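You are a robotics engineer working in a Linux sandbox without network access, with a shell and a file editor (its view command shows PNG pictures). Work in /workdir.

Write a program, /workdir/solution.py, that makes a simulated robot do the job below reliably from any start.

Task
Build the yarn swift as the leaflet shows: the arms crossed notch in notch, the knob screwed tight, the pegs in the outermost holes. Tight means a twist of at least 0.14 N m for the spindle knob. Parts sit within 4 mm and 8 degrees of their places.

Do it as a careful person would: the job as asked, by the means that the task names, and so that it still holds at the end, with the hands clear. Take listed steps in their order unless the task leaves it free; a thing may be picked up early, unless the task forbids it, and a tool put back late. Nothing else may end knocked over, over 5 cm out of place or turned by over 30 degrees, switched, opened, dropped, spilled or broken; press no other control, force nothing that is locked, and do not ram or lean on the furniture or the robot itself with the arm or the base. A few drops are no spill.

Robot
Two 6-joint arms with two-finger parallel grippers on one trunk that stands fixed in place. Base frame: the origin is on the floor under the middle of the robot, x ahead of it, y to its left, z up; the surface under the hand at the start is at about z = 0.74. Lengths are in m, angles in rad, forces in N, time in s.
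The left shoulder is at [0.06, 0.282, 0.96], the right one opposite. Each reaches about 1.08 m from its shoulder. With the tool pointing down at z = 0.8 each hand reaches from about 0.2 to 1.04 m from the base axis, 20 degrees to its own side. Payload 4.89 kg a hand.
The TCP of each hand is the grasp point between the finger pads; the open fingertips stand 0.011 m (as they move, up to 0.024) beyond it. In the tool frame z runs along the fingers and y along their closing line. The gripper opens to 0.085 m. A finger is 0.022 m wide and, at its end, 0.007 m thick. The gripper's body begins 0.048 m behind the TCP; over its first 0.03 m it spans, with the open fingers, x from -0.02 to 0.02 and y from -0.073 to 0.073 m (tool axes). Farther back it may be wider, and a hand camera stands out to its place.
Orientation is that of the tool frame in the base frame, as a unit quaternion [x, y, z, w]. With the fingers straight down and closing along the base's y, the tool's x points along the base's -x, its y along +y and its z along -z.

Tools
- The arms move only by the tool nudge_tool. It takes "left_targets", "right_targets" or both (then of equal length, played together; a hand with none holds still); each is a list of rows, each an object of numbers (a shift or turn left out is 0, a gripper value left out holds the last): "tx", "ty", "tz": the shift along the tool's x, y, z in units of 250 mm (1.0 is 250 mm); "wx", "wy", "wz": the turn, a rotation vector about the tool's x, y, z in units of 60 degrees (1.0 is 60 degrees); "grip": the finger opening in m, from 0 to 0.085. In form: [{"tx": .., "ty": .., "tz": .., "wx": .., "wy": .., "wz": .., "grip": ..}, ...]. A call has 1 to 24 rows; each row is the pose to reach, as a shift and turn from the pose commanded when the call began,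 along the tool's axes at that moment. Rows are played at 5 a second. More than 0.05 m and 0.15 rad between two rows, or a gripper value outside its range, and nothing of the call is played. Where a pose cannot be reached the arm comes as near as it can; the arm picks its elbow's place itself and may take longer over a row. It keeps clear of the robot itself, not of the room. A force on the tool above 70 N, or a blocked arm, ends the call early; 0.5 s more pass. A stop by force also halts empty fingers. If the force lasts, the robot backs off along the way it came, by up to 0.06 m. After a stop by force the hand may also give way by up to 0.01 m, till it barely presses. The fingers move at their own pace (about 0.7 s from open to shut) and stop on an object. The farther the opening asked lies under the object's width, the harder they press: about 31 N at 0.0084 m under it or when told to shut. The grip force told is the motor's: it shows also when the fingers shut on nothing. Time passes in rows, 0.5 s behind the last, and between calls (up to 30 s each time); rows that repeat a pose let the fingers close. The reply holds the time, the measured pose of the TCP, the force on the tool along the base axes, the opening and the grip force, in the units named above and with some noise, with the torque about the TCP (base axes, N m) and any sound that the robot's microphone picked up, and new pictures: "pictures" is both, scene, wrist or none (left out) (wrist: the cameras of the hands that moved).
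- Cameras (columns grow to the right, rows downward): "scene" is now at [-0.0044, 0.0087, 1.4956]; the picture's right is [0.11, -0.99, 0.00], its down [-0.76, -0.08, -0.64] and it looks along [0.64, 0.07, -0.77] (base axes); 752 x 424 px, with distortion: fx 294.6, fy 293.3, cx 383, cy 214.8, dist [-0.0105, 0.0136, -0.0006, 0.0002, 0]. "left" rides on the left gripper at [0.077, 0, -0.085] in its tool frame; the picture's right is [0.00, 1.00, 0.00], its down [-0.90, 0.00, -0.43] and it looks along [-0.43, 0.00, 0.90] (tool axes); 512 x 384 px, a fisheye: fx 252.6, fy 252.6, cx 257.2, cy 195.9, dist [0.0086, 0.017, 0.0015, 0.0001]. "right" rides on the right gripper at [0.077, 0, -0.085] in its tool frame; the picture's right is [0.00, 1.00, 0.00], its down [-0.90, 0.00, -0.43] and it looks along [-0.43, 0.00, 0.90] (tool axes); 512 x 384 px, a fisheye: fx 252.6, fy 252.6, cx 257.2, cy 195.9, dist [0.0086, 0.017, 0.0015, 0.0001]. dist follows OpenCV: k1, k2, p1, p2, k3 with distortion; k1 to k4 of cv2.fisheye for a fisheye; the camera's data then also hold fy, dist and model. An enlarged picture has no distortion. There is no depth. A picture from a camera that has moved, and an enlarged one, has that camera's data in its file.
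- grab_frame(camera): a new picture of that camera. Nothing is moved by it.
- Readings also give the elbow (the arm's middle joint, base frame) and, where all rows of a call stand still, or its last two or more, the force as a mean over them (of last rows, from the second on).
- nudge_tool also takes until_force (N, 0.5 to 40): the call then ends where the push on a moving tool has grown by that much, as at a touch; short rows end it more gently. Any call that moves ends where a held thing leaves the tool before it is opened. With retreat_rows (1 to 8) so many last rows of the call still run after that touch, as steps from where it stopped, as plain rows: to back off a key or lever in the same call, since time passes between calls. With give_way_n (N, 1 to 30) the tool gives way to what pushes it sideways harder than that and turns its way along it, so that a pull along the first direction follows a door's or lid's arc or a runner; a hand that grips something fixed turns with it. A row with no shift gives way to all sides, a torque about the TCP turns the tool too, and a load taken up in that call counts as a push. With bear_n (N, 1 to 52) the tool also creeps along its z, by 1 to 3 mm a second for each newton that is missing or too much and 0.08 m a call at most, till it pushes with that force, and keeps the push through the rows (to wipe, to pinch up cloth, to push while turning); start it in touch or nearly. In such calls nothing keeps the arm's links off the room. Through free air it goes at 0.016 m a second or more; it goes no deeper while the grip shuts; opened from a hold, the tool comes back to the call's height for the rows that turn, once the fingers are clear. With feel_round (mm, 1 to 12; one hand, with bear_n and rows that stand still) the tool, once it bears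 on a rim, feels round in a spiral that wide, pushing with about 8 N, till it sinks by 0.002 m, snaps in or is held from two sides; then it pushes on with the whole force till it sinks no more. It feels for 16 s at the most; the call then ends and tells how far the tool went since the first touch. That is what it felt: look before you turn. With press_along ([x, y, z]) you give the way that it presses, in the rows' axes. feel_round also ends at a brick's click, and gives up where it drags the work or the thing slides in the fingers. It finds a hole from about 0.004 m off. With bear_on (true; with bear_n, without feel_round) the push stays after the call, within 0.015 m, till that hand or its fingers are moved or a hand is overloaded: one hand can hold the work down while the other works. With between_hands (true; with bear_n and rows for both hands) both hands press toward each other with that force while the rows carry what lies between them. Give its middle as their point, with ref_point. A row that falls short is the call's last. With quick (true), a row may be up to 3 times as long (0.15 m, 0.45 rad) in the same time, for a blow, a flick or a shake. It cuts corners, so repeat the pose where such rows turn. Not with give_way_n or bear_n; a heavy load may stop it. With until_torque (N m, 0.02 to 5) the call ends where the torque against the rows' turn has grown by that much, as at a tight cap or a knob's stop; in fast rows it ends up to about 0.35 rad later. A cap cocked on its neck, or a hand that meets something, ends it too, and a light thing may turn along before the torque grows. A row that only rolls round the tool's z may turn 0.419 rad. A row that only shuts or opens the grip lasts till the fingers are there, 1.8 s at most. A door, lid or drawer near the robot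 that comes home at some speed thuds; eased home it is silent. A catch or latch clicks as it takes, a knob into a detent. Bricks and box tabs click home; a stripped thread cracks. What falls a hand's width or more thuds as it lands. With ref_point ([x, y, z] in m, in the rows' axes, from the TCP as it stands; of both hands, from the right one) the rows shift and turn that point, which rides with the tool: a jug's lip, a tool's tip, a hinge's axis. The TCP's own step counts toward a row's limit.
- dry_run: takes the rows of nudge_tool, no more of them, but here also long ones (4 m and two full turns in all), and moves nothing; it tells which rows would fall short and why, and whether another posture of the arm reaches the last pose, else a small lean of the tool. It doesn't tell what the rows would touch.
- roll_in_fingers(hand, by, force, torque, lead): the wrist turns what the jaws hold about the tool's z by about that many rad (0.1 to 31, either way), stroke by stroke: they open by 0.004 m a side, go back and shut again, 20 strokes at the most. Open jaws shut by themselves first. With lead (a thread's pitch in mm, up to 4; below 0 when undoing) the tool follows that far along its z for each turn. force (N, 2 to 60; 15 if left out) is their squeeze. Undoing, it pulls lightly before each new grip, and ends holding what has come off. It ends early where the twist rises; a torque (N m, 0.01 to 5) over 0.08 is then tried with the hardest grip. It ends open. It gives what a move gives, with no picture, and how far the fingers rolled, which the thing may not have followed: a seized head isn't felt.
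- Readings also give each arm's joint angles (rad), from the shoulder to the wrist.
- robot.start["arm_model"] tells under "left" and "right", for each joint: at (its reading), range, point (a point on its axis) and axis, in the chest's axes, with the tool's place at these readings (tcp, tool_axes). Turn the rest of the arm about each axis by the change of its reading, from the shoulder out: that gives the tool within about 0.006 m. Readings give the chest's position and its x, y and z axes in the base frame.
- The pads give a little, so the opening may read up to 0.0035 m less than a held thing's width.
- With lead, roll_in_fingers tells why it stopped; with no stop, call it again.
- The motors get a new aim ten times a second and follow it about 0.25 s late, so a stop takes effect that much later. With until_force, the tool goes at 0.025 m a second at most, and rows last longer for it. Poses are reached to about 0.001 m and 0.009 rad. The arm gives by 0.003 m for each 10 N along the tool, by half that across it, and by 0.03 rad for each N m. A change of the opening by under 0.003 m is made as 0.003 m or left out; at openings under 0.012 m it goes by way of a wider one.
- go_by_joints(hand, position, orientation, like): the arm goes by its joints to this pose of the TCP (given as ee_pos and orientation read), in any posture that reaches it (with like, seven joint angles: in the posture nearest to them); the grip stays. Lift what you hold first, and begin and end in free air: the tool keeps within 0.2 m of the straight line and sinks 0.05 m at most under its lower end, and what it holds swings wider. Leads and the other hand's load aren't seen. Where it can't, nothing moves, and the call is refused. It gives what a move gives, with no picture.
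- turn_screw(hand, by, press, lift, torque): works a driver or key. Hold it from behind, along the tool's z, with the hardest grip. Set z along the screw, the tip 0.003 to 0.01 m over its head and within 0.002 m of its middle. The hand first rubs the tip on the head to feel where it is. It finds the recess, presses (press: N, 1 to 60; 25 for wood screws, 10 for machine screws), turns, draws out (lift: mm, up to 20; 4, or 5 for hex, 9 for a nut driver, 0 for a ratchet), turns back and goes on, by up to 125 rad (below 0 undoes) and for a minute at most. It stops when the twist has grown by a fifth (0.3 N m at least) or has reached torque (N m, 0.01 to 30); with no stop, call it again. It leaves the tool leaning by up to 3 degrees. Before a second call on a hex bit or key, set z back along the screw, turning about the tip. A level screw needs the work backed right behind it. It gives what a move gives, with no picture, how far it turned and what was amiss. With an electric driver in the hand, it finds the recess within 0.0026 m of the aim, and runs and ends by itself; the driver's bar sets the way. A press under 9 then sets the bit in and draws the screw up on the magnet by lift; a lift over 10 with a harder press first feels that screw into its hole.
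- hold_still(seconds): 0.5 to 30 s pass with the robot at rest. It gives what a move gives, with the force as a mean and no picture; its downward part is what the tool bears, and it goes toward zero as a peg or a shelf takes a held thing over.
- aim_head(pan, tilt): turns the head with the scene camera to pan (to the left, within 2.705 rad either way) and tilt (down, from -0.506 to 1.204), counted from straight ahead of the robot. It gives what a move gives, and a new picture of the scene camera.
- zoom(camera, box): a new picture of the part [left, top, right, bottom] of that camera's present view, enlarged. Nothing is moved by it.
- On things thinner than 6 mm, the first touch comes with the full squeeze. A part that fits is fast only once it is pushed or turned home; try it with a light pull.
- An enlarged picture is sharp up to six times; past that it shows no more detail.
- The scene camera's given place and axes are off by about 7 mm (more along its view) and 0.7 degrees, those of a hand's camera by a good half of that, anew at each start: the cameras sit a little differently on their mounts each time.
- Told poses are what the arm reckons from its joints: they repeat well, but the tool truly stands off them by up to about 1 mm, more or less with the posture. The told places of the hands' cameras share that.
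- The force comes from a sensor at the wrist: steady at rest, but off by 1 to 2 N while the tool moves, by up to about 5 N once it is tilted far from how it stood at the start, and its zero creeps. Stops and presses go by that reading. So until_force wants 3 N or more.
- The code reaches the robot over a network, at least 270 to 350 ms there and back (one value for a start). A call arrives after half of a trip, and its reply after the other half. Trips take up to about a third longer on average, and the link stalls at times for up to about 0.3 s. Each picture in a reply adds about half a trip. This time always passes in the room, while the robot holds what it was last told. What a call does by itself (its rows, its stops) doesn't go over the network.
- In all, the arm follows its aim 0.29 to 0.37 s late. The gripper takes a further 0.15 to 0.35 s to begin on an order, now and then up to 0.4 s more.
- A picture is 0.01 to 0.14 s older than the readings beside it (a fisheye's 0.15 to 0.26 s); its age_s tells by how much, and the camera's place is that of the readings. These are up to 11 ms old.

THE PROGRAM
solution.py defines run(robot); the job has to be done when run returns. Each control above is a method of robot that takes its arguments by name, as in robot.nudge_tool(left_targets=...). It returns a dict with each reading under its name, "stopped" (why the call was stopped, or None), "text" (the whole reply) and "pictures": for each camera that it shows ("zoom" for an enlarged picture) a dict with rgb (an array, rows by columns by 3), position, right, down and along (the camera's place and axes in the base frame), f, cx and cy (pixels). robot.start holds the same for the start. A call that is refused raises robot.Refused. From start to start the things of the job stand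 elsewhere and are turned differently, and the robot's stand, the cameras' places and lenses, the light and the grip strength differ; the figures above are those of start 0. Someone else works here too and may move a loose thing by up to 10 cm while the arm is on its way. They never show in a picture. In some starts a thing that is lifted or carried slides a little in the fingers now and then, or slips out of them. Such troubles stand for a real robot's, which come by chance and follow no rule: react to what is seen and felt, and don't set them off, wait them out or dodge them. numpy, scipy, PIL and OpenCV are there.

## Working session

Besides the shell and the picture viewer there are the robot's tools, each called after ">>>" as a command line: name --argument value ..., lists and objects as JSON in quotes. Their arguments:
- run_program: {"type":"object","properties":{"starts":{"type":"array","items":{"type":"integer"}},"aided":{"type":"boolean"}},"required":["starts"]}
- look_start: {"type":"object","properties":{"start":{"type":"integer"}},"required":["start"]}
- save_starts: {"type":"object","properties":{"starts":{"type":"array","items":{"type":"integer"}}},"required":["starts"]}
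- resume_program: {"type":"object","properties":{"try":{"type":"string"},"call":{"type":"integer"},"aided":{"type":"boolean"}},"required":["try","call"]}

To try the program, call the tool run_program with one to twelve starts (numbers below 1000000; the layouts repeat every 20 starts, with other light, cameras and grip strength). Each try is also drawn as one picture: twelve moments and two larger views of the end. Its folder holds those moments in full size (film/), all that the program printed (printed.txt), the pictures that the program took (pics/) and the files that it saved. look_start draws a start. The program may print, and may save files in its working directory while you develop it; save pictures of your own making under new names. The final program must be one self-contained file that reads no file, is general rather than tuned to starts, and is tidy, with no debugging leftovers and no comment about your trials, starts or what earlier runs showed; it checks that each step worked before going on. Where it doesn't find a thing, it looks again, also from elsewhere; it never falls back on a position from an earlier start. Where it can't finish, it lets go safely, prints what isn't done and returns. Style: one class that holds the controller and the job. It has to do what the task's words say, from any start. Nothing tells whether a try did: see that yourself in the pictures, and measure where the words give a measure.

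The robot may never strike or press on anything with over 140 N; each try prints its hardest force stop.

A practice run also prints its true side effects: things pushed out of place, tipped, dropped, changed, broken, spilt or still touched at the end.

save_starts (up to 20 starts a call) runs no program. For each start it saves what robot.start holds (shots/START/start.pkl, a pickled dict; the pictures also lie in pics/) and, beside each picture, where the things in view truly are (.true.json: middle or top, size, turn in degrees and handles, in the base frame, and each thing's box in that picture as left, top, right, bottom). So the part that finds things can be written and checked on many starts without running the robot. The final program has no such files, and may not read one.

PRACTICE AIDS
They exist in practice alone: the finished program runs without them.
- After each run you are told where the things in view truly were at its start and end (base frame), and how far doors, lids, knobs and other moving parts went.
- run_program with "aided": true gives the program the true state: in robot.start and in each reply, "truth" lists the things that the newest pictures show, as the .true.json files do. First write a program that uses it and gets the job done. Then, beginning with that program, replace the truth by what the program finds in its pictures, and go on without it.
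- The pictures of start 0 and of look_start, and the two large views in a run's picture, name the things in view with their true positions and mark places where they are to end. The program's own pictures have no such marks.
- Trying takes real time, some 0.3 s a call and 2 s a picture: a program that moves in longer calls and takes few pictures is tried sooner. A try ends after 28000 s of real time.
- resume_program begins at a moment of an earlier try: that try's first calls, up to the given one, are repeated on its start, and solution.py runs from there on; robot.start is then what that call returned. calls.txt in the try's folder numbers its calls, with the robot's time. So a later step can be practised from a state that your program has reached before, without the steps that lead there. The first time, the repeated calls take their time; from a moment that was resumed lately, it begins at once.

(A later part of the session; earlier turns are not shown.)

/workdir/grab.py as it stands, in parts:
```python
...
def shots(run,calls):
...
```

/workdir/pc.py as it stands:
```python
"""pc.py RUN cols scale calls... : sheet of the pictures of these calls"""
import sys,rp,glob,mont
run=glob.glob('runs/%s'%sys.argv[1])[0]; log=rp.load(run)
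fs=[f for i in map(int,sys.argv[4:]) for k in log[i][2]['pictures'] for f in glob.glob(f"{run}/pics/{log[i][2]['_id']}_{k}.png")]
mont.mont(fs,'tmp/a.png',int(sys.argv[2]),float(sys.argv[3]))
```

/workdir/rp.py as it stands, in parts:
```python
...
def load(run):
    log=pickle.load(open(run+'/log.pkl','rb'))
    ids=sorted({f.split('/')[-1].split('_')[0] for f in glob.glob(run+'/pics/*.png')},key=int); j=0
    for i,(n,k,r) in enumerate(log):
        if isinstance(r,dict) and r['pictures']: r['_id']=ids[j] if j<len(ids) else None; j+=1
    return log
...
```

```bash
cd /workdir && sed -n 112,200p runs/019_start0/printed.txt | cut -c1-220; echo ...; sed -n 380,412p runs/019_start0/printed.txt | cut -c1-220
```

```text
#185 grasp knob yaw 0.0 tilt 0.0 [36.  0.] [True, True] 12.0
#188 pick knob <[ 525.43 -272.41  745.14] ax [ 0. -0.] h -0.0 s 0.95> [-0.17  0.03  0.88]
#191 gripped 0.036 [0.5, 0.2, 0.6] [-0.87  0.21 -0.39  0.   -6.   -8.  ]
#192 DROP knob 0.0 [ 525.67 -272.31  880.5 ]
#193 TEXT nudge_tool heard: thud
Trouble with the knob: the knob has left the fingers
#194 TROUBLE
#197   rival <[659.1   87.52 739.89] ax [0. 0.] h -0.0 s 0.41> <[659.02  87.48 739.89] ax [0. 0.] h -0.0 s 0.41>
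#197 foot <[659.1   87.52 739.89] ax [0. 0.] h -0.0 s 0.41>
#197 cross <[660.31  87.06 815.24] ax [ 0. -0.] h 0.6 s 0.84>
#200   checked knob 0.8 <[ 485.14 -303.4   746.88] ax [ 0. -0.] h -0.0 s 0.67>
#200 grasp knob yaw 0.0 tilt 0.0 [36.  0.] [True, True] 12.0
#203   rival <[ 480.67 -302.78  750.72] ax [-0. -0.] h -0.0 s 0.48> <[ 480.74 -302.78  750.69] ax [-2.68  0.13] h 0.0 s 0.49>
#203 pick knob <[ 480.67 -302.78  750.72] ax [-0. -0.] h -0.0 s 0.48> [-4.46  0.62  3.84]
#206 gripped 0.0331 [-0.9, 0.3, 0.7] [-0.73  0.38 -0.01 -2.   -4.   -8.  ]
#209   rival <[673.04  97.85 875.87] ax [ 0.42 -3.01] h 30.2 s 0.51> <[674.54  98.53 868.78] ax [86.51 47.93] h 30.2 s 0.52>
#209 in hand knob <[673.04  97.85 875.87] ax [ 0.42 -3.01] h 30.2 s 0.51> change [ 0.69  0.2   0.45 -0.08 -0.1   0.  ] open 0.0331
#209 target tip <[659.76  88.11 853.91] ax [0. 0.] h -0.0 s 0.78> [-0.07  0.12  0.01]
#211 inserted 10.86368290156081 [0.5, 0.7, 1.4] [659.4  88.2 886.2]
#212 inserted 10.864718192178158 [0.0, 2.1, 3.8] [659.4  88.7 886.2]
#213 inserted 10.864718192178158 [1.8, 1.2, 4.1] [659.8  88.1 886.2]
#214 inserted 10.864094920500778 [0.9, -0.1, 2.6] [659.7  87.8 886.2]
#217   rival <[671.62  95.41 870.16] ax [ 0.71 -2.66] h 30.1 s 0.51> <[671.92  95.56 870.1 ] ax [-42.27 -28.49] h 30.1 s 0.52>
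#217 in hand knob <[671.62  95.41 870.16] ax [ 0.71 -2.66] h 30.1 s 0.51> change [-2.31  0.01 -2.91 -0.39  0.14 -0.  ] open 0.0331
#217 target tip <[659.65  88.03 853.91] ax [0. 0.] h -0.0 s 0.77> [-0.18  0.04  0.  ]
#219 inserted 7.953446311344314 [0.3, 0.5, 1.1] [662.4  90.  886.2]
#220 inserted 7.948871602297847 [0.8, 1.3, 3.0] [662.5  89.5 886.2]
#221 inserted 7.948871602297847 [0.5, 1.5, 4.5] [662.6  89.8 886.2]
#222 inserted 7.748871602297869 [1.1, -0.3, 4.4] [662.8  89.4 886. ]
#225   rival <[676.61  98.45 874.45] ax [-0.43  6.17] h 30.2 s 0.49> <[676.61  98.45 874.45] ax [-0.43  6.17] h 30.2 s 0.49>
#225 in hand knob <[676.61  98.45 874.45] ax [-0.43  6.17] h 30.2 s 0.49> change [ 3.41 -0.02  1.3  -0.02  0.21  0.  ] open 0.0331
#225 target tip <[659.47  88.14 853.91] ax [0. 0.] h -0.0 s 0.77> [-0.36  0.15  0.01]
#227 inserted 9.25091667278588 [0.2, 0.6, 1.3] [659.1  88.2 886.2]
#228 inserted 9.25555353218044 [0.9, 1.5, 4.2] [659.5  88.4 886.2]
#229 inserted 9.25555353218044 [0.6, 1.8, 4.6] [659.4  88.2 886.2]
#230 inserted 9.254834655524014 [1.3, 0.8, 5.5] [659.7  87.4 886.2]
#233   rival <[671.07  95.27 871.78] ax [ 8.65 -1.55] h 29.7 s 0.51> <[671.35  95.39 871.75] ax [-34.46 -26.87] h 29.6 s 0.53>
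#233 in hand knob <[671.07  95.27 871.78] ax [ 8.65 -1.55] h 29.7 s 0.51> change [-3.29  0.03 -1.4  -0.31 -0.19 -0.  ] open 0.0331
#233 target tip <[659.89  88.12 853.9 ] ax [0. 0.] h 0.0 s 0.70> [ 0.06  0.13 -0.  ]
#235 inserted 8.07589787617713 [0.4, 0.5, 1.7] [661.9  88.9 886.4]
#236 inserted 8.07589787617713 [0.2, 0.4, 3.4] [661.9  88.9 886.4]
#237 inserted 8.075473620831719 [0.4, 0.8, 3.0] [662.2  89.  886.4]
#238 inserted 8.070648731031028 [0.6, 1.1, 2.9] [662.3  89.1 886.4]
#241   rival <[675.72  97.78 876.79] ax [-0.11 -2.57] h 30.2 s 0.50> <[675.72  97.78 876.79] ax [-0.11 -2.57] h 30.2 s 0.50>
#241 in hand knob <[675.72  97.78 876.79] ax [-0.11 -2.57] h 30.2 s 0.50> change [ 2.28 -0.04  3.22 -0.1  -0.18  0.  ] open 0.0331
#241 target tip <[659.78  87.93 853.91] ax [0. 0.] h -0.0 s 0.78> [-0.05 -0.06  0.01]
#243 inserted 10.881223414915041 [0.8, 0.4, 1.2] [660.   88.1 886. ]
#244 inserted 10.880573332139543 [-0.5, -0.3, 4.2] [660.3  87.9 886. ]
#245 inserted 10.880876606378376 [0.3, 1.8, 4.3] [660.4  88.4 886. ]
#246 inserted 10.880739332260303 [1.6, 1.0, 5.2] [660.6  87.6 886. ]
Trouble with the knob: the knob does not go home
#246 TROUBLE
#254   rival <[659.21  87.7  739.89] ax [0. 0.] h -0.0 s 0.42> <[659.15  87.68 739.89] ax [0. 0.] h -0.0 s 0.42>
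#254 foot <[659.21  87.7  739.89] ax [0. 0.] h -0.0 s 0.42>
#254 cross <[660.22  87.37 815.31] ax [ 0. -0.] h 0.6 s 0.85>
#255 sits knob <[658.43  92.59 847.96] ax [-1.92  5.62] h -89.4 s 0.15> [-1.41  4.6  -0.94]
#258   checked knob 0.76 <[ 482.35 -302.96  746.51] ax [-0. -0.] h -0.0 s 0.71>
#258 grasp knob yaw 0.0 tilt 0.0 [36.  0.] [True, True] 12.0
#261   rival <[ 478.02 -302.41  750.67] ax [-0. -0.] h -0.0 s 0.47> <[ 478.13 -302.41  750.58] ax [-3.82  0.32] h 0.0 s 0.48>
#261 pick knob <[ 478.02 -302.41  750.67] ax [-0. -0.] h -0.0 s 0.47> [-4.33  0.55  4.16]
#264 gripped 0.0331 [0.2, -0.1, 0.2] [ 0.72 -0.49  0.24  2.    4.   -4.  ]
#267   rival <[675.42  97.43 875.13] ax [8.72 2.98] h 30.1 s 0.49> <[675.26  97.5  873.54] ax [51.76 28.01] h 30.1 s 0.54>
#267 in hand knob <[675.42  97.43 875.13] ax [8.72 2.98] h 30.1 s 0.49> change [ 1.23  0.16  2.77 -0.09  0.11 -0.  ] open 0.0331
#267 target tip <[660.12  88.03 853.91] ax [0. 0.] h -0.0 s 0.77> [0.29 0.05 0.01]
#268 resync [-1.71  0.57 -4.94 -1.38 -5.82  2.94] [659.7  88.3 885.7]
#269 inserted 13.247101634303426 [1.2, 0.4, 1.3] [658.4  87.7 886. ]
#270 inserted 13.231774994021507 [-0.6, 0.3, 3.9] [658.4  87.2 886. ]
#271 inserted 13.238740861079123 [1.9, 0.6, 2.0] [658.5  86.9 886. ]
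#272 inserted 13.235215281843015 [-0.6, 2.1, 2.6] [658.5  87.2 886. ]
#275   rival <[673.5   96.26 874.01] ax [-1.45  5.67] h 30.5 s 0.53> <[673.5   96.26 874.01] ax [-1.45  5.67] h 30.5 s 0.53>
#275 in hand knob <[673.5   96.26 874.01] ax [-1.45  5.67] h 30.5 s 0.53> change [-0.    0.09  0.57  0.02  0.28  0.  ] open 0.0331
#275 target tip <[659.83  87.84 853.9 ] ax [0. 0.] h -0.0 s 0.78> [-0.   -0.15  0.  ]
#276 resync [ -2.81  -0.22  -5.42   5.1  -14.15  -5.31] [660.8  87.9 885.6]
#277 inserted 13.625279835740578 [0.4, 0.0, 1.8] [659.2  87.  885.8]
#278 inserted 13.612367294707717 [-0.7, 1.7, 3.9] [658.9  86.8 885.8]
#279 inserted 13.611087689412994 [-0.6, 2.0, 4.3] [659.1  86.9 885.8]
#280 inserted 13.619967369337239 [1.7, 2.2, 4.3] [659.   86.9 885.8]
#283   rival <[671.31  94.81 867.51] ax [ 3.22 -2.13] h 30.1 s 0.50> <[669.11  93.56 869.51] ax [88.46 47.76] h 30.1 s 0.51>
#283 in hand knob <[671.31  94.81 867.51] ax [ 3.22 -2.13] h 30.1 s 0.50> change [-1.93  0.03 -5.71 -0.05  0.33 -0.  ] open 0.0331
#283 target tip <[659.62  87.98 853.91] ax [0. 0.] h -0.0 s 0.77> [-0.21 -0.01  0.  ]
#285 inserted 7.602644812749082 [0.3, 0.7, 1.1] [659.9  88.  885.5]
#286 inserted 7.602644812749082 [-0.1, 0.3, 3.1] [660.   87.8 885.5]
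#287 inserted 7.701713340677041 [0.4, 0.5, 2.9] [659.7  87.7 885.6]
#288 inserted 7.602219075306116 [-0.5, 1.9, 2.8] [659.9  88.2 885.5]
#291   rival <[678.08  97.75 874.59] ax [4.43 1.47] h 30.1 s 0.29> <[676.87  97.16 875.71] ax [47.57 26.77] h 30.1 s 0.48>
#291 in hand knob <[678.08  97.75 874.59] ax [4.43 1.47] h 30.1 s 0.29> change [ 4.48 -0.23  1.2   0.08  0.34  0.  ] open 0.0331
Trouble with the knob: the knob is not seen clearly in the hand
#291 TROUBLE
#298   rival <[658.93  87.64 739.89] ax [0. 0.] h -0.0 s 0.44> <[658.85  87.61 739.89] ax [0. 0.] h -0.0 s 0.44>
...
#521 inserted 10.390825812676031 [1.5, 1.6, 4.7] [657.5  86.2 885.7]
#522 inserted 10.388755863691479 [1.0, 0.7, 3.1] [657.3  86.1 885.7]
Trouble with the knob: the knob does not go home
#522 TROUBLE
#530   rival <[659.    87.61 739.89] ax [0. 0.] h -0.0 s 0.43> <[658.91  87.57 739.89] ax [0. 0.] h -0.0 s 0.43>
#530 foot <[659.    87.61 739.89] ax [0. 0.] h -0.0 s 0.43>
#530 cross <[660.11  87.07 815.18] ax [ 0. -0.] h 0.5 s 0.80>
#531 sits knob <[658.78  84.62 848.11] ax [-1.85 -4.79] h -89.5 s 0.11> [-1.05 -3.37 -0.8 ]
#534   checked knob 0.79 <[ 468.23 -301.92  750.52] ax [ 0. -0.] h -0.0 s 0.54>
#535   checked roller 0.49 <[ 461.36 -301.5   746.75] ax [ 0. -0.] h -0.0 s 0.40>
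#536   toppled knob <[ 468.74 -301.64  768.86] ax [-1.29  0.56] h 0.0 s 0.56> <[ 471.38 -301.38  768.65] ax [-211.76  -41.03] h -0.2 s 0.82> [ 468.84 -301.87  756.93]
#536 grasp knob yaw 5.0 tilt 0.0 [36.  0.] [True, True] 3.3
#539 pick knob <[ 470.99 -300.9   770.6 ] ax [-217.73  -43.7 ] h -0.3 s 0.79> [-0.39  0.48  1.95]
#542 gripped 0.0355 [0.4, -0.7, 0.9] [ 0.3  -0.31 -0.24 -1.34  5.2   6.45]
#545   rival <[ 601.75    0.12 1080.76] ax [-1.34 -6.59] h -68.1 s 0.66> <[ 601.75    0.12 1080.76] ax [-1.34 -6.59] h -68.1 s 0.66>
#545 in hand knob <[ 601.75    0.12 1080.76] ax [-1.34 -6.59] h -68.1 s 0.66> change [ 0.39 -0.17 -0.06 -0.05  0.36  0.  ] open 0.0355
#546 grasp knob yaw 26.0 tilt 0.0 [36.  0.] [True, True] 11.4
#551 gripped 0.0355 [-0.6, -1.3, 0.2] [ 0.76  0.15  0.07 -3.44 -1.55  3.89]
#556 in hand knob <[ 588.8     6.13 1069.32] ax [ 895.12 -445.82] h -116.5 s 0.81> change [-0.24  0.36 -0.62 -0.34  0.03 -0.  ] open 0.0355
#557 grasp knob yaw 65.0 tilt 0.0 [36.  0.] [True, True] 12.0
#562 gripped 0.0355 [-1.9, 0.8, 1.2] [ 0.12 -0.61  0.    1.83  1.97  2.85]
#567 in hand knob <[673.95  95.05 873.12] ax [5.35 4.58] h -147.0 s 0.86> change [ 0.43 -0.1  -0.02 -0.26  0.44  0.  ] open 0.0355
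#567 target tip <[659.78  87.96 853.91] ax [0. 0.] h -0.0 s 0.78> [-0.05 -0.02  0.  ]
#569 inserted 0.2164821989293353 [-0.9, 2.3, 8.4] [659.9  88.  876. ]
#569 inserted 0.2164821989293353 [-0.9, 2.3, 8.4] [659.9  88.  876. ]
#569 inserted 0.2164821989293353 [-0.9, 2.3, 8.4] [659.9  88.  876. ]
#569 inserted 0.2164821989293353 [-0.9, 2.3, 8.4] [659.9  88.  876. ]
#572 sits knob <[659.78  87.99 849.01] ax [-4.02 -2.4 ] h -89.5 s 0.88> [-0.05 -0.    0.11]
#574 knob <[659.65  88.01 849.32] ax [-3.03 -0.9 ] h -0.0 s 0.82>
#577 TEXT roll_in_fingers fingers rolled: 17.802 | strokes: 7
#577 rolled 106.82683080803757 None
#578 TEXT roll_in_fingers fingers rolled: 15.708 | strokes: 6
#578 rolled 104.12683080803743 None
```

```bash
cd /workdir && sed -n 14,42p runs/019_start10/printed.txt | cut -c1-220; sed -n 108,125p runs/019_start2/printed.txt | cut -c1-220;  sed -n 82,96p runs/019_start5/printed.txt | cut -c1-220; sed -n 108,124p runs/019_start9/printed.txt | cut -c1-220
```

```text
#47   checked collar 0.65 <[ 474.05 -334.46  746.1 ] ax [-0.  0.] h -0.0 s 0.91>
#48   checked peg 0.58 <[ 599.4  -292.27  745.02] ax [-0.  0.] h 0.0 s 0.78>
#51   checked collar 0.47 <[514.4   37.55 745.26] ax [-0. -0.] h 0.0 s 0.34>
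#52   checked collar 0.45 <[460.55  37.77 744.43] ax [-0.  0.] h 0.0 s 0.35>
#53   bar <[464.79  35.66 749.71] ax [-997.17   -0.46] h 89.8 s 0.79>
#60 faces [0.71, 0.35]
#60 arm <[459.36  37.32 753.12] ax [21.81  0.53] h 90.0 s 0.86> [459.55  37.33 762.11] tilt 1.0
#60   bar <[508.56  35.66 769.52] ax [577.33   5.86] h 90.2 s 0.70>
#65 faces [0.5, 0.53]
#65 arm <[508.79  37.96 752.7 ] ax [44.65  2.61] h 89.9 s 0.69> [509.19  37.99 761.69] tilt 3.0
#65 stock [] 
  column [527.96 357.14 743.49] 0.94 
  ring [538.8  456.85 743.46] 0.88 
  lower arm [459.36  37.32 753.12] 0.86 
  upper arm [509.6   38.01 770.69] 0.69 
  collar [ 474.05 -334.46  746.1 ] 0.91 
  knob [ 548.92 -358.51  744.8 ] 0.90 
  peg [ 603.69 -383.18  743.61] 0.77 
  peg [628.18 442.18 745.43] 0.83 
  peg [ 599.4  -292.27  745.02] 0.78 
  peg [618.27 352.34 745.82] 0.84 
  roller [ 717.23 -358.63  744.5 ] 0.85 
  roller [707.63 433.26 744.01] 0.88 
  roller [697.7  343.72 744.53] 0.89 
  roller [ 548.43 -278.43  744.97] 0.79
#69   checked peg 0.45 <[475.19 480.85 744.31] ax [0. 0.] h 0.0 s 0.24>
#70   checked peg 0.43 <[469.85 430.93 744.  ] ax [-0. -0.] h -0.0 s 0.25>
#70 PLAN [('lower arm', 0), ('upper arm', 0), ('peg', 2), ('roller', 0)]
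#70 grasp column yaw 0.0 tilt 0.0 [40.  0.] [True, True] 12.0
#183 inserted 0.3562724340682166 [-1.4, -1.0, 8.9] [609.8  88.8 859. ]
#186 sits collar <[609.98  88.52 834.11] ax [-0.17  1.48] h -90.1 s 0.73> [0.07 0.61 0.73]
#188 grasp knob yaw 0.0 tilt 0.0 [36.  0.] [True, True] 12.0
#191 pick knob <[ 432.03 -270.94  745.07] ax [-0. -0.] h -0.0 s 0.94> [0.14 0.29 0.57]
#194 gripped 0.036 [0.6, 0.3, 0.7] [-0.47 -0.46  0.44  4.   -4.   -6.  ]
#196 DROP knob 0.45636021995912424 [ 513.24 -107.32  892.98]
Trouble with the knob: the knob has left the fingers
#198 TROUBLE
#200   rival <[609.28  87.41 740.35] ax [0. 0.] h -0.0 s 0.46> <[609.23  87.4  740.35] ax [0. 0.] h -0.0 s 0.46>
#200 foot <[609.28  87.41 740.35] ax [0. 0.] h -0.0 s 0.46>
#200 cross <[609.15  86.84 815.61] ax [ 0. -0.] h -0.3 s 0.81>
#205   toppled knob <[ 554.89 -180.94  765.3 ] ax [-989.08    5.25] h -90.3 s 0.39> <[ 554.26 -179.94  771.48] ax [-991.     -2.38] h -89.9 s 0.40> [ 542.37 -179.97  769.88]
#208   checked peg 0.44 <[373.81 -52.8  745.56] ax [-0. -0.] h -0.0 s 0.19>
#211   toppled knob <[801.77 -47.63 765.24] ax [297.02 942.43] h 162.5 s 0.46> <[799.32 -49.71 767.7 ] ax [207.29 977.33] h 168.0 s 0.31> [801.81 -37.99 768.21]
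#212   toppled knob <[801.89 -32.6  765.27] ax [304.39 940.67] h 162.1 s 0.40> <[798.9  -29.68 770.92] ax [271.57 943.26] h 164.2 s 0.34> [802.16 -18.36 768.62]
Stopped: no loose knob is to be seen. Not done: knob, tightening the knob, pegs, rollers.
real 579 cpu 85
#136 sits upper arm <[609.69 -61.79 815.13] ax [ 8.17 -4.27] h -0.0 s 0.78> [ 0.24 -0.56  0.14]
#139 grasp collar yaw 0.0 tilt 0.0 [28.  0.] [True, True] 9.7
#142 pick collar <[ 425.63 -385.44  745.55] ax [-0.  0.] h 0.0 s 0.91> [-0.58 -0.45 -0.44]
#145 gripped 0.0271 [0.1, 0.2, 1.1] [-0.47  0.14  0.28 -4.   -2.    0.  ]
#146 DROP collar 0.0 [ 425.82 -385.37  840.98]
Trouble with the collar: the collar has left the fingers
#148 TROUBLE
#151   rival <[608.92 -61.81 739.96] ax [ 0. -0.] h -0.0 s 0.46> <[608.89 -61.85 739.96] ax [ 0. -0.] h -0.0 s 0.46>
#151 foot <[608.92 -61.81 739.96] ax [ 0. -0.] h -0.0 s 0.46>
#151 cross <[609.89 -62.49 815.63] ax [-0. -0.] h -0.0 s 0.85>
#160   checked knob 0.43 <[806.08 -94.38 744.54] ax [0. 0.] h -0.0 s 0.20>
#164   checked peg 0.44 <[485.46 120.47 745.01] ax [-0. -0.] h -0.0 s 0.25>
Stopped: no loose collar is to be seen. Not done: collar, knob, tightening the knob, pegs, rollers.
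real 408 cpu 57
#175 inserted 0.9346330654995683 [-2.2, -1.1, 8.8] [760.5 -11.9 858.6]
#178 sits collar <[759.79 -12.16 833.21] ax [1.41 1.26] h -90.1 s 0.72> [0.27 0.04 1.17]
#180 grasp knob yaw 0.0 tilt 0.0 [36.  0.] [True, True] 7.3
#183 pick knob <[ 573.66 -327.83  744.39] ax [-0. -0.] h -0.0 s 0.92> [-0.07 -0.01  0.56]
#186 gripped 0.0352 [-1.1, -1.2, 1.6] [-0.14 -0.07 -0.54  4.   -6.    8.  ]
#187 DROP knob 0.0 [ 573.48 -327.86  866.  ]
Trouble with the knob: the knob has left the fingers
#189 TROUBLE
#192   rival <[758.96 -12.49 739.02] ax [0. 0.] h -0.0 s 0.42> <[758.92 -12.52 739.02] ax [0. 0.] h -0.0 s 0.42>
#192 foot <[758.96 -12.49 739.02] ax [0. 0.] h -0.0 s 0.42>
#192 cross <[759.68 -13.06 814.35] ax [ 0. -0.] h -0.2 s 0.82>
#195   toppled knob <[ 711.12 -403.45  764.46] ax [-989.18  -18.97] h -88.9 s 0.38> <[ 705.8  -405.58  755.42] ax [-966.57  -79.05] h -85.1 s 0.25> [ 694.2  -406.53  752.49]
#198   checked knob 0.44 <[ 569.88 -235.77  743.69] ax [ 0. -0.] h -0.0 s 0.23>
#206   checked peg 0.44 <[636.33 164.32 744.07] ax [0. 0.] h -0.0 s 0.25>
Stopped: no loose knob is to be seen. Not done: knob, tightening the knob, pegs, rollers.
real 501 cpu 69
```

```bash
cd /workdir && python3 - <<'E'
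import rp
for s,rng in ((0,(195,210)),(2,(198,215)),(5,(149,168)),(9,(190,208)),(10,(60,66))):
    log=rp.load('runs/019_start%d'%s)
    print(s,[(i,n,k.get('camera')) for i,(n,k,r) in enumerate(log) if rng[0]<=i<=rng[1] and isinstance(r,dict) and r['pictures']])
E
python3 pc.py 019_start0 3 0.8 199 200 203 209 536 539
```

```text
0 [(197, 'grab_frame', 'right'), (199, 'zoom', 'right'), (200, 'zoom', 'right'), (203, 'zoom', 'right'), (209, 'zoom', 'right')]
2 [(200, 'grab_frame', 'right'), (202, 'zoom', 'right'), (204, 'zoom', 'right'), (205, 'zoom', 'right'), (207, 'zoom', 'right'), (208, 'zoom', 'right'), (210, 'zoom', 'right'), (211, 'zoom', 'right'), (212, 'zoom', 'right'), (215, 'zoom', 'left')]
5 [(151, 'grab_frame', 'right'), (153, 'zoom', 'right'), (155, 'zoom', 'right'), (157, 'zoom', 'right'), (159, 'zoom', 'right'), (160, 'zoom', 'right'), (163, 'zoom', 'left'), (164, 'zoom', 'left')]
9 [(192, 'grab_frame', 'right'), (194, 'zoom', 'right'), (195, 'zoom', 'right'), (197, 'zoom', 'right'), (198, 'zoom', 'right'), (200, 'zoom', 'right'), (202, 'zoom', 'right'), (205, 'zoom', 'left'), (206, 'zoom', 'left')]
10 [(60, 'zoom', 'right'), (62, 'zoom', 'right'), (64, 'zoom', 'right'), (65, 'zoom', 'right')]
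```

View /workdir/tmp/a.png

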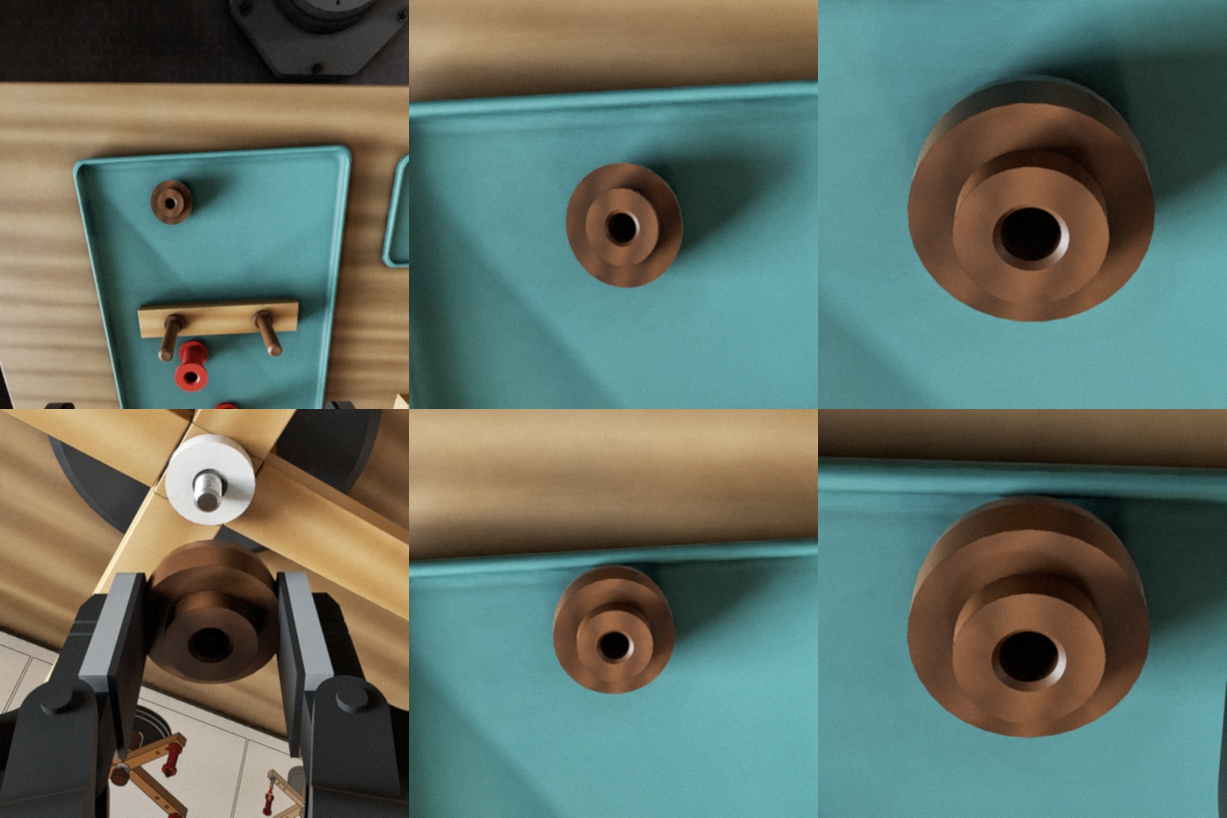

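```bash
cd /workdir && python3 pc.py 019_start2 3 0.8 200 202 204 207 210 215 && cp tmp/a.png tmp/b.png && python3 pc.py 019_start5 3 0.8 151 153 155 157 159 163 && cp tmp/a.png tmp/c.png && python3 pc.py 019_start9 3 0.8 192 194 197 198 200 202 && cp tmp/a.png tmp/d.png && python3 pc.py 019_start10 4 0.7 60 62 64 65
```

```text
(no output)
```

View /workdir/tmp/b.png

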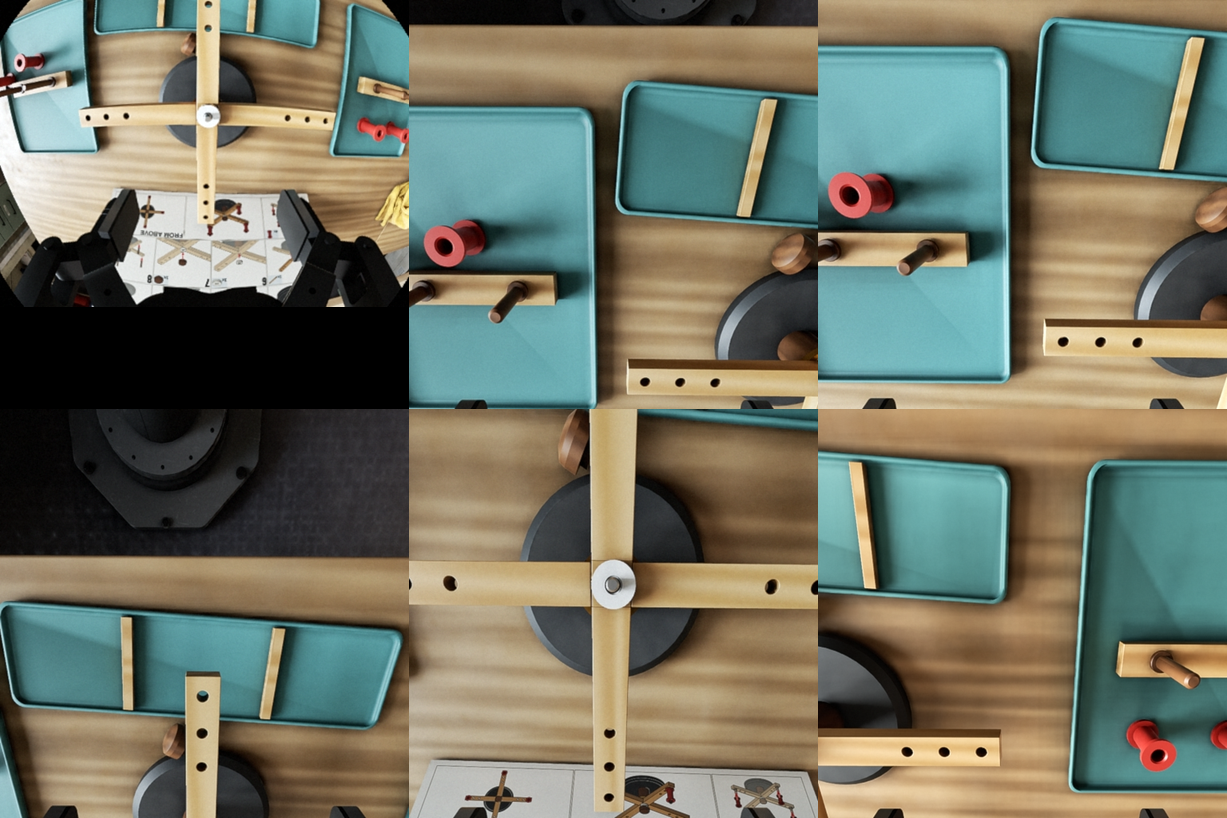

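View /workdir/tmp/c.png

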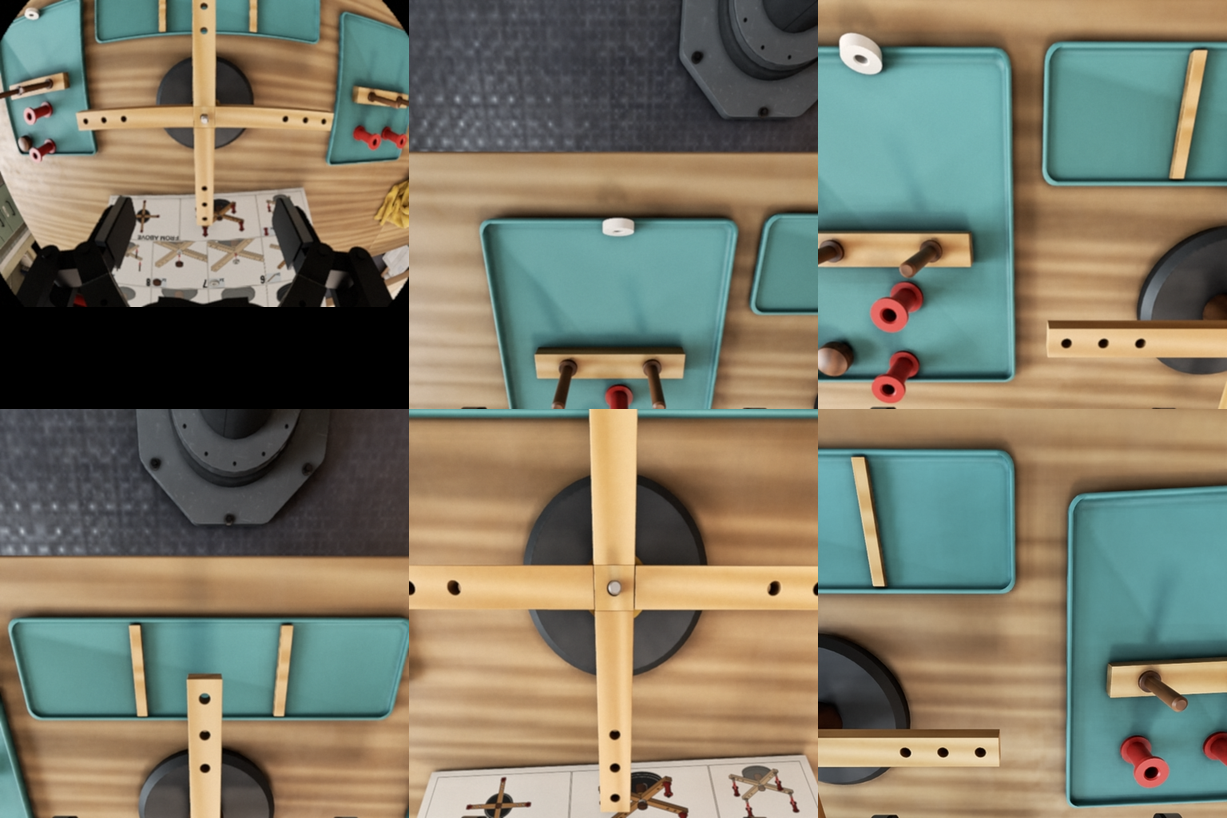

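View /workdir/tmp/d.png

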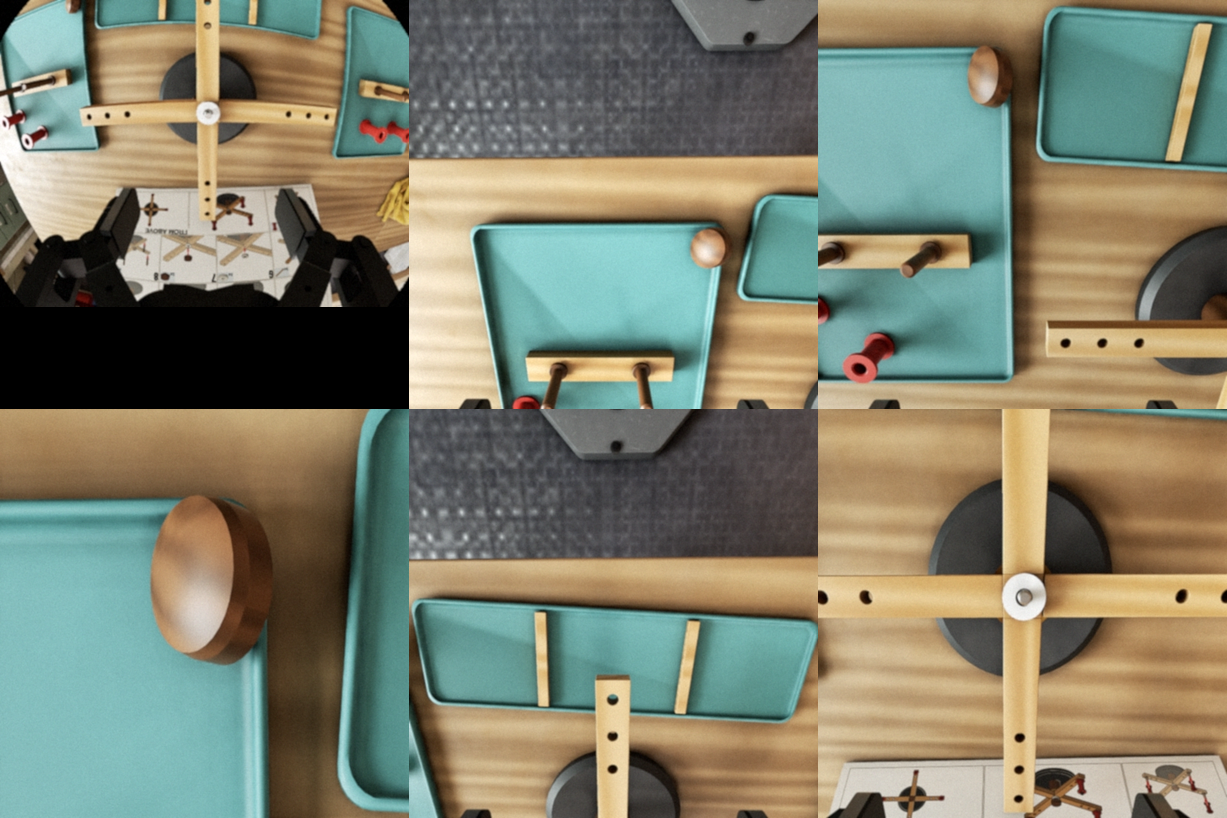

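View /workdir/tmp/a.png

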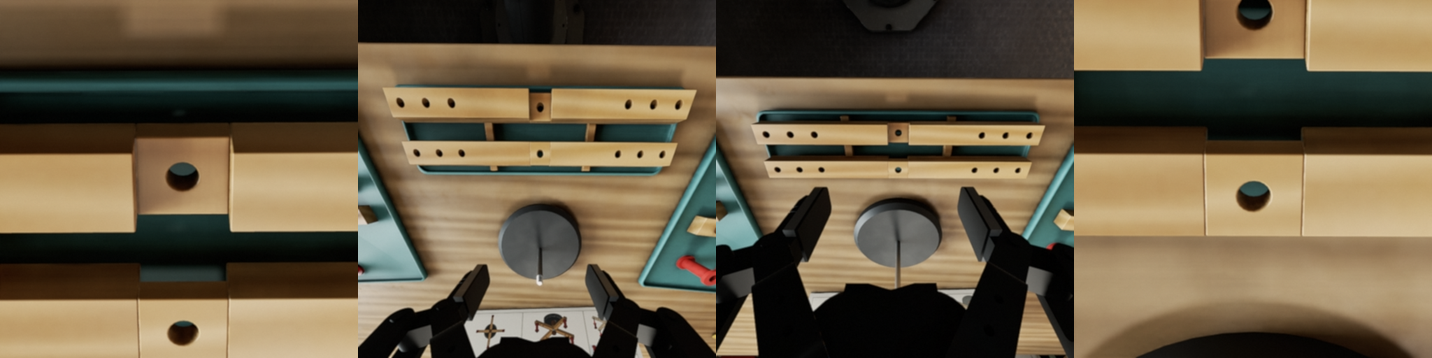

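```bash
cd /workdir && sed -n 152,215p runs/019_start7/printed.txt | cut -c1-200
```

```text
#250 pick peg <[ 543.24 -409.04  746.13] ax [-0.  0.] h -0.0 s 0.77> [ 0.13 -0.21  0.86]
#253 gripped 0.0118 [0.4, -0.2, -0.2] [-0.26 -0.26  0.72  4.    2.    2.  ]
#255 DROP peg 0.6253427379978319 [ 687.94 -222.77 1000.1 ]
#256 TEXT nudge_tool heard: thud
Trouble with the peg: the peg has left the fingers
#257 TROUBLE
#259   rival <[ 609.14 -112.33  739.69] ax [ 0. -0.] h -0.0 s 0.39> <[ 609.09 -112.37  739.69] ax [ 0. -0.] h -0.0 s 0.39>
#259 foot <[ 609.14 -112.33  739.69] ax [ 0. -0.] h -0.0 s 0.39>
#259 cross <[ 609.18 -112.73  814.47] ax [ 0. -0.] h -0.3 s 0.78>
#262   toppled peg <[ 688.63 -210.82  755.09] ax [412.91 908.5 ] h 155.6 s 0.56> <[ 690.26 -210.01  748.55] ax [407.67 912.36] h 155.9 s 0.70> [ 708.2  -169.86  746.9 ]
#262 grasp peg yaw 66.0 tilt 0.0 [12.   4.4] [True, True] 1.6
#265 pick peg <[ 689.77 -209.51  749.16] ax [409.99 911.24] h 155.8 s 0.80> [-0.49  0.49  0.61]
#268 gripped 0.0115 [0.3, -0.1, 0.5] [ 0.12 -0.42  0.4   0.22  3.88 -0.79]
#271   rival <[ 560.96  -19.61 1069.45] ax [894.13 447.81] h 116.6 s 0.54> <[ 561.2   -19.46 1068.59] ax [892.89 447.32] h 116.6 s 0.55>
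#271 in hand peg <[ 560.96  -19.61 1069.45] ax [894.13 447.81] h 116.6 s 0.54> change [-0.06 -0.4   0.51 -0.08 -0.    0.  ] open 0.0115
#272 grasp peg yaw -55.0 tilt 0.2 [12.  0.] [True, True] 11.6
#277 gripped 0.0118 [0.2, 1.4, 0.7] [-0.07  0.27 -0.68  3.71  0.64  4.17]
#283   rival <[ 783.08 -117.86  852.08] ax [-1.5   5.85] h 143.6 s 0.54> <[ 783.75 -117.99  848.9 ] ax [ 42.61 -18.  ] h 143.6 s 0.59>
#283 in hand peg <[ 783.08 -117.86  852.08] ax [-1.5   5.85] h 143.6 s 0.54> change [-0.25  0.06 -1.06  0.33  0.25  0.  ] open 0.0118
#283 target arm end <[ 775.23 -112.64  832.7 ] ax [ 0. -0.] h -0.3 s 0.92> [ 0.58 -0.03 -0.01]
#285 inserted -2.7284310460469197 [0.2, -0.8, 0.8] [ 773.58 -111.59  899.79]
#288 sits peg <[ 775.83 -112.68  815.57] ax [1.66 1.61] h -0.3 s 0.77> [ 1.17 -0.04 -1.14]
#290 grasp peg yaw 0.0 tilt 0.0 [12.  0.] [True, True] 12.0
#293 pick peg <[547.62 191.56 747.25] ax [0. 0.] h -0.0 s 0.78> [-0.84  0.39  3.23]
#296 gripped 0.0118 [0.5, -0.4, 0.8] [-0.56 -0.15 -0.55 -2.   -2.    0.  ]
#300   rival <[ 452.19 -117.43  851.78] ax [2.98 0.34] h -42.4 s 0.61> <[ 453.21 -117.94  846.42] ax [ 40.24 -33.96] h -42.4 s 0.63>
#300 in hand peg <[ 452.19 -117.43  851.78] ax [2.98 0.34] h -42.4 s 0.61> change [ 0.92  0.08 -1.07 -0.13 -0.26 -0.  ] open 0.0118
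#300 target arm end <[ 445.05 -111.28  832.71] ax [-0. -0.] h 179.6 s 0.91> [ 0.39 -0.47  0.01]
#302 inserted -2.8283730380356253 [0.2, 0.0, 0.8] [ 444.28 -111.39  899.79]
#305 sits peg <[ 444.71 -111.35  816.44] ax [-1.52  1.7 ] h 179.8 s 0.72> [ 0.05 -0.07 -0.27]
#308   toppled peg <[643.25 399.13 746.09] ax [-400.52 -241.43] h -59.2 s 0.44> <[651.22 401.61 744.33] ax [-444.19 -392.22] h -53.9 s 0.04> [631.67 384.35 779.77]
#311   toppled peg <[512.51 -41.09 755.93] ax [-998.63   14.05] h -90.8 s 0.49> <[512.54 -42.76 751.06] ax [-999.04   14.08] h -90.8 s 0.57> [468.58 -42.15 749.23]
#312   toppled peg <[512.92 -28.66 755.82] ax [-998.54   11.12] h -90.6 s 0.49> <[515.3  -41.56 754.21] ax [-999.56   21.79] h -91.2 s 0.55> [471.32 -40.6  753.32]
#313   toppled peg <[677.83 143.97 755.99] ax [  34.39 -997.28] h 2.0 s 0.45> <[678.64 142.24 751.18] ax [  79.07 -993.04] h 4.6 s 0.18> [682.12  98.55 747.34]
#314   toppled peg <[664.17 143.28 755.8 ] ax [  34.65 -997.29] h 2.0 s 0.41> <[671.   142.58 771.34] ax [  -3.53 -998.05] h -0.2 s 0.21> [670.85  98.67 768.6 ]
#314 grasp peg yaw 179.0 tilt 0.0 [12.  0.] [True, False] 0.0
#318 pick peg <[521.09 -33.08 755.14] ax [-999.35   30.87] h -91.8 s 0.26> [8.56 9.68 4.08]
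Trouble with the peg: the peg is not where it was
#318 TROUBLE
#322   rival <[ 609.19 -112.22  739.69] ax [0. 0.] h -0.0 s 0.37> <[ 609.15 -112.26  739.69] ax [0. 0.] h -0.0 s 0.38>
#322 foot <[ 609.19 -112.22  739.69] ax [0. 0.] h -0.0 s 0.37>
#322 cross <[ 609.48 -112.38  815.  ] ax [-0. -0.] h -0.5 s 0.73>
#325   checked peg 0.43 <[466.6  -43.16 744.68] ax [0. 0.] h -0.0 s 0.05>
#326   toppled peg <[378.76 -28.59 755.67] ax [998.27 -27.06] h 88.4 s 0.64> <[378.86 -29.08 770.21] ax [999.3  -28.64] h 88.4 s 0.51> [422.83 -30.34 769.15]
#327   toppled peg <[ 374.68 -167.37  756.62] ax [998.25 -28.23] h 88.4 s 0.51> <[ 374.31 -177.02  755.02] ax [999.49 -31.86] h 88.2 s 0.60> [ 418.29 -178.42  754.97]
#328   toppled peg <[488.94 -41.99 746.07] ax [-482.75   14.39] h -91.3 s 0.39> <[485.14 -41.84 750.67] ax [-245.88   12.2 ] h -95.7 s 0.49> [474.32 -41.3  793.32]
#329   toppled peg <[482.41 -21.43 755.95] ax [ -12.97 -998.41] h -0.7 s 0.39> <[482.14 -25.67 755.52] ax [ -36.66 -999.13] h -2.1 s 0.39> [480.53 -69.63 756.4 ]
#329 grasp peg yaw -2.0 tilt 0.0 [8. 5.] [True, True] 12.0
#332 pick peg <[ 380.38 -169.79  773.46] ax [999.5  -28.47] h 88.4 s 0.31> [ 6.07  7.23 18.44]
Trouble with the peg: the peg is not where it was
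#332 TROUBLE
#335   rival <[ 609.14 -112.03  739.69] ax [0. 0.] h -0.0 s 0.38> <[ 609.08 -112.05  739.69] ax [0. 0.] h -0.0 s 0.38>
#335 foot <[ 609.14 -112.03  739.69] ax [0. 0.] h -0.0 s 0.38>
#335 cross <[ 609.53 -112.01  814.54] ax [0. 0.] h -90.1 s 0.66>
#338   checked peg 0.58 <[ 450.49 -183.63  744.29] ax [-0. -0.] h -0.0 s 0.14>
#339   checked peg 0.48 <[ 428.24 -180.74  744.08] ax [-0.  0.] h 0.0 s 0.15>
#340   checked peg 0.48 <[ 450.   -180.37  745.54] ax [0. 0.] h -0.0 s 0.17>
#341   checked peg 0.45 <[ 404.16 -180.65  745.15] ax [ 0. -0.] h -0.0 s 0.05>
#342   toppled peg <[488.22 -46.29 756.86] ax [-996.68   55.51] h -93.2 s 0.47> <[488.29 -48.01 761.39] ax [-981.18   98.55] h -95.9 s 0.37> [445.12 -43.67 754.08]
#343   toppled peg <[373.23 -42.64 756.63] ax [998.62  -9.54] h 89.5 s 0.45> <[376.35 -37.32 743.31] ax [992.49 -69.94] h 86.1 s 0.44> [420.02 -40.4  747.72]
#344   toppled peg <[ 483.74 -185.23  746.25] ax [-481.84   31.12] h -94.2 s 0.42> <[ 488.44 -183.85  743.23] ax [-653.38    4.14] h -89.7 s 0.24> [ 459.69 -183.67  776.54]
#345   toppled peg <[ 392.37 -179.54  745.6 ] ax [475.37  -5.22] h 89.5 s 0.41> <[ 391.43 -181.06  745.52] ax [486.23 -30.5 ] h 85.1 s 0.27> [ 412.83 -182.4   783.95]
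#348   checked peg 0.49 <[ 462.02 -109.17  744.64] ax [ 0. -0.] h -0.0 s 0.38>
#349   toppled peg <[557.57 -86.78 746.13] ax [-469.27  -55.23] h -83.5 s 0.50> <[553.85 -87.51 751.95] ax [-279.93  -60.16] h -78.9 s 0.19> [541.53 -90.16 794.11]
```

```bash
cd /workdir && cat > t24.py <<'E'
import rp,grab,re,pickle,glob
from ctl import *
out=[]
for run in sorted(glob.glob('runs/019_*')):
    run=run[5:]; txt=open('runs/'+run+'/printed.txt').read(); log=rp.load('runs/'+run)
    for m in re.finditer(r'#(\d+) faces.*\n#\d+ arm <\[([^\]]*)\] ax \[([^\]]*)\] h (\S+) s (\S+)> \[([^\]]*)\]',txt):
        c=int(m[1]); pics=[i for i in range(c+1) if isinstance(log[i][2],dict) and log[i][2]['pictures']][-3:]
        s=grab.shots(run,pics); mid=np.array(m[6].split(),float)*1e-3
        truth=[t for t in s[pics[-1]][1] or [] if 'arm' in str(t.get('name'))]
        out.append((run,c,[tuple(s[i][0]) for i in pics],mid,np.radians(float(m[4])),truth))
        print(run,c,mid,m[3],[(t['name'],t.get('middle'),t.get('turn')) for t in truth] or s[pics[-1]][1])
pickle.dump(out,open('tmp/faces.pkl','wb'))
E
python3 t24.py 2>&1 | cut -c1-400
```

```text
019_start0 59 [0.45851 0.08502 0.76241] 37.49  0.38 [('swift arm', None, None), ('swift arm', None, None), ('swift arm tray', None, None)]
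019_start0 64 [0.50834 0.08812 0.76207] -19.62  -2.19 [('swift arm', None, None), ('swift arm', None, None), ('swift arm tray', None, None)]
019_start0 141 [0.51753 0.09243 0.76582] -997.78   66.64 [('swift arm', None, None), ('swift arm', None, None), ('swift arm tray', None, None)]
019_start10 60 [0.45955 0.03733 0.76211] 21.81  0.53 [('swift arm', None, None), ('swift arm', None, None), ('swift arm tray', None, None)]
019_start10 65 [0.50919 0.03799 0.76169] 44.65  2.61 [('swift arm', None, None), ('swift arm', None, None), ('swift arm tray', None, None)]
019_start10 131 [0.51163 0.03812 0.76111] -4.02 -0.27 [('swift arm', None, None), ('swift arm', None, None), ('swift arm tray', None, None)]
019_start10 136 [0.45166 0.04075 0.7612 ] -1.06  0.39 [('swift arm', None, None), ('swift arm', None, None), ('swift arm tray', None, None)]
019_start10 199 [0.5141  0.03759 0.76123] -7.75  0.75 [('swift arm', None, None), ('swift arm', None, None), ('swift arm tray', None, None)]
019_start2 60 [0.41789 0.08737 0.7625 ] 0.35 0.07 [('swift arm', None, None), ('swift arm', None, None), ('swift arm tray', None, None)]
019_start2 65 [0.46758 0.08427 0.76226] -14.44  -0.79 [('swift arm', None, None), ('swift arm', None, None), ('swift arm tray', None, None)]
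019_start5 57 [ 0.41975 -0.05709  0.76219] 16.97 -0.69 [('swift arm', None, None), ('swift arm', None, None), ('swift arm tray', None, None)]
019_start5 65 [ 0.46945 -0.05685  0.76236] 10.46 -0.19 [('swift arm', None, None), ('swift arm', None, None), ('swift arm tray', None, None)]
019_start7 58 [ 0.41937 -0.11116  0.76205] -21.36  -0.14 [('swift arm', None, None), ('swift arm', None, None), ('swift arm tray', None, None)]
019_start7 63 [ 0.46942 -0.11198  0.762  ] -18.36  -1.36 [('swift arm', None, None), ('swift arm', None, None), ('swift arm tray', None, None)]
019_start9 61 [ 0.56072 -0.00944  0.76063] 1.14 6.04 [('swift arm', None, None), ('swift arm', None, None), ('swift arm tray', None, None)]
019_start9 67 [ 0.61061 -0.01212  0.76173] 25.55 -2.7  [('swift arm', None, None), ('swift arm', None, None), ('swift arm tray', None, None)]
```

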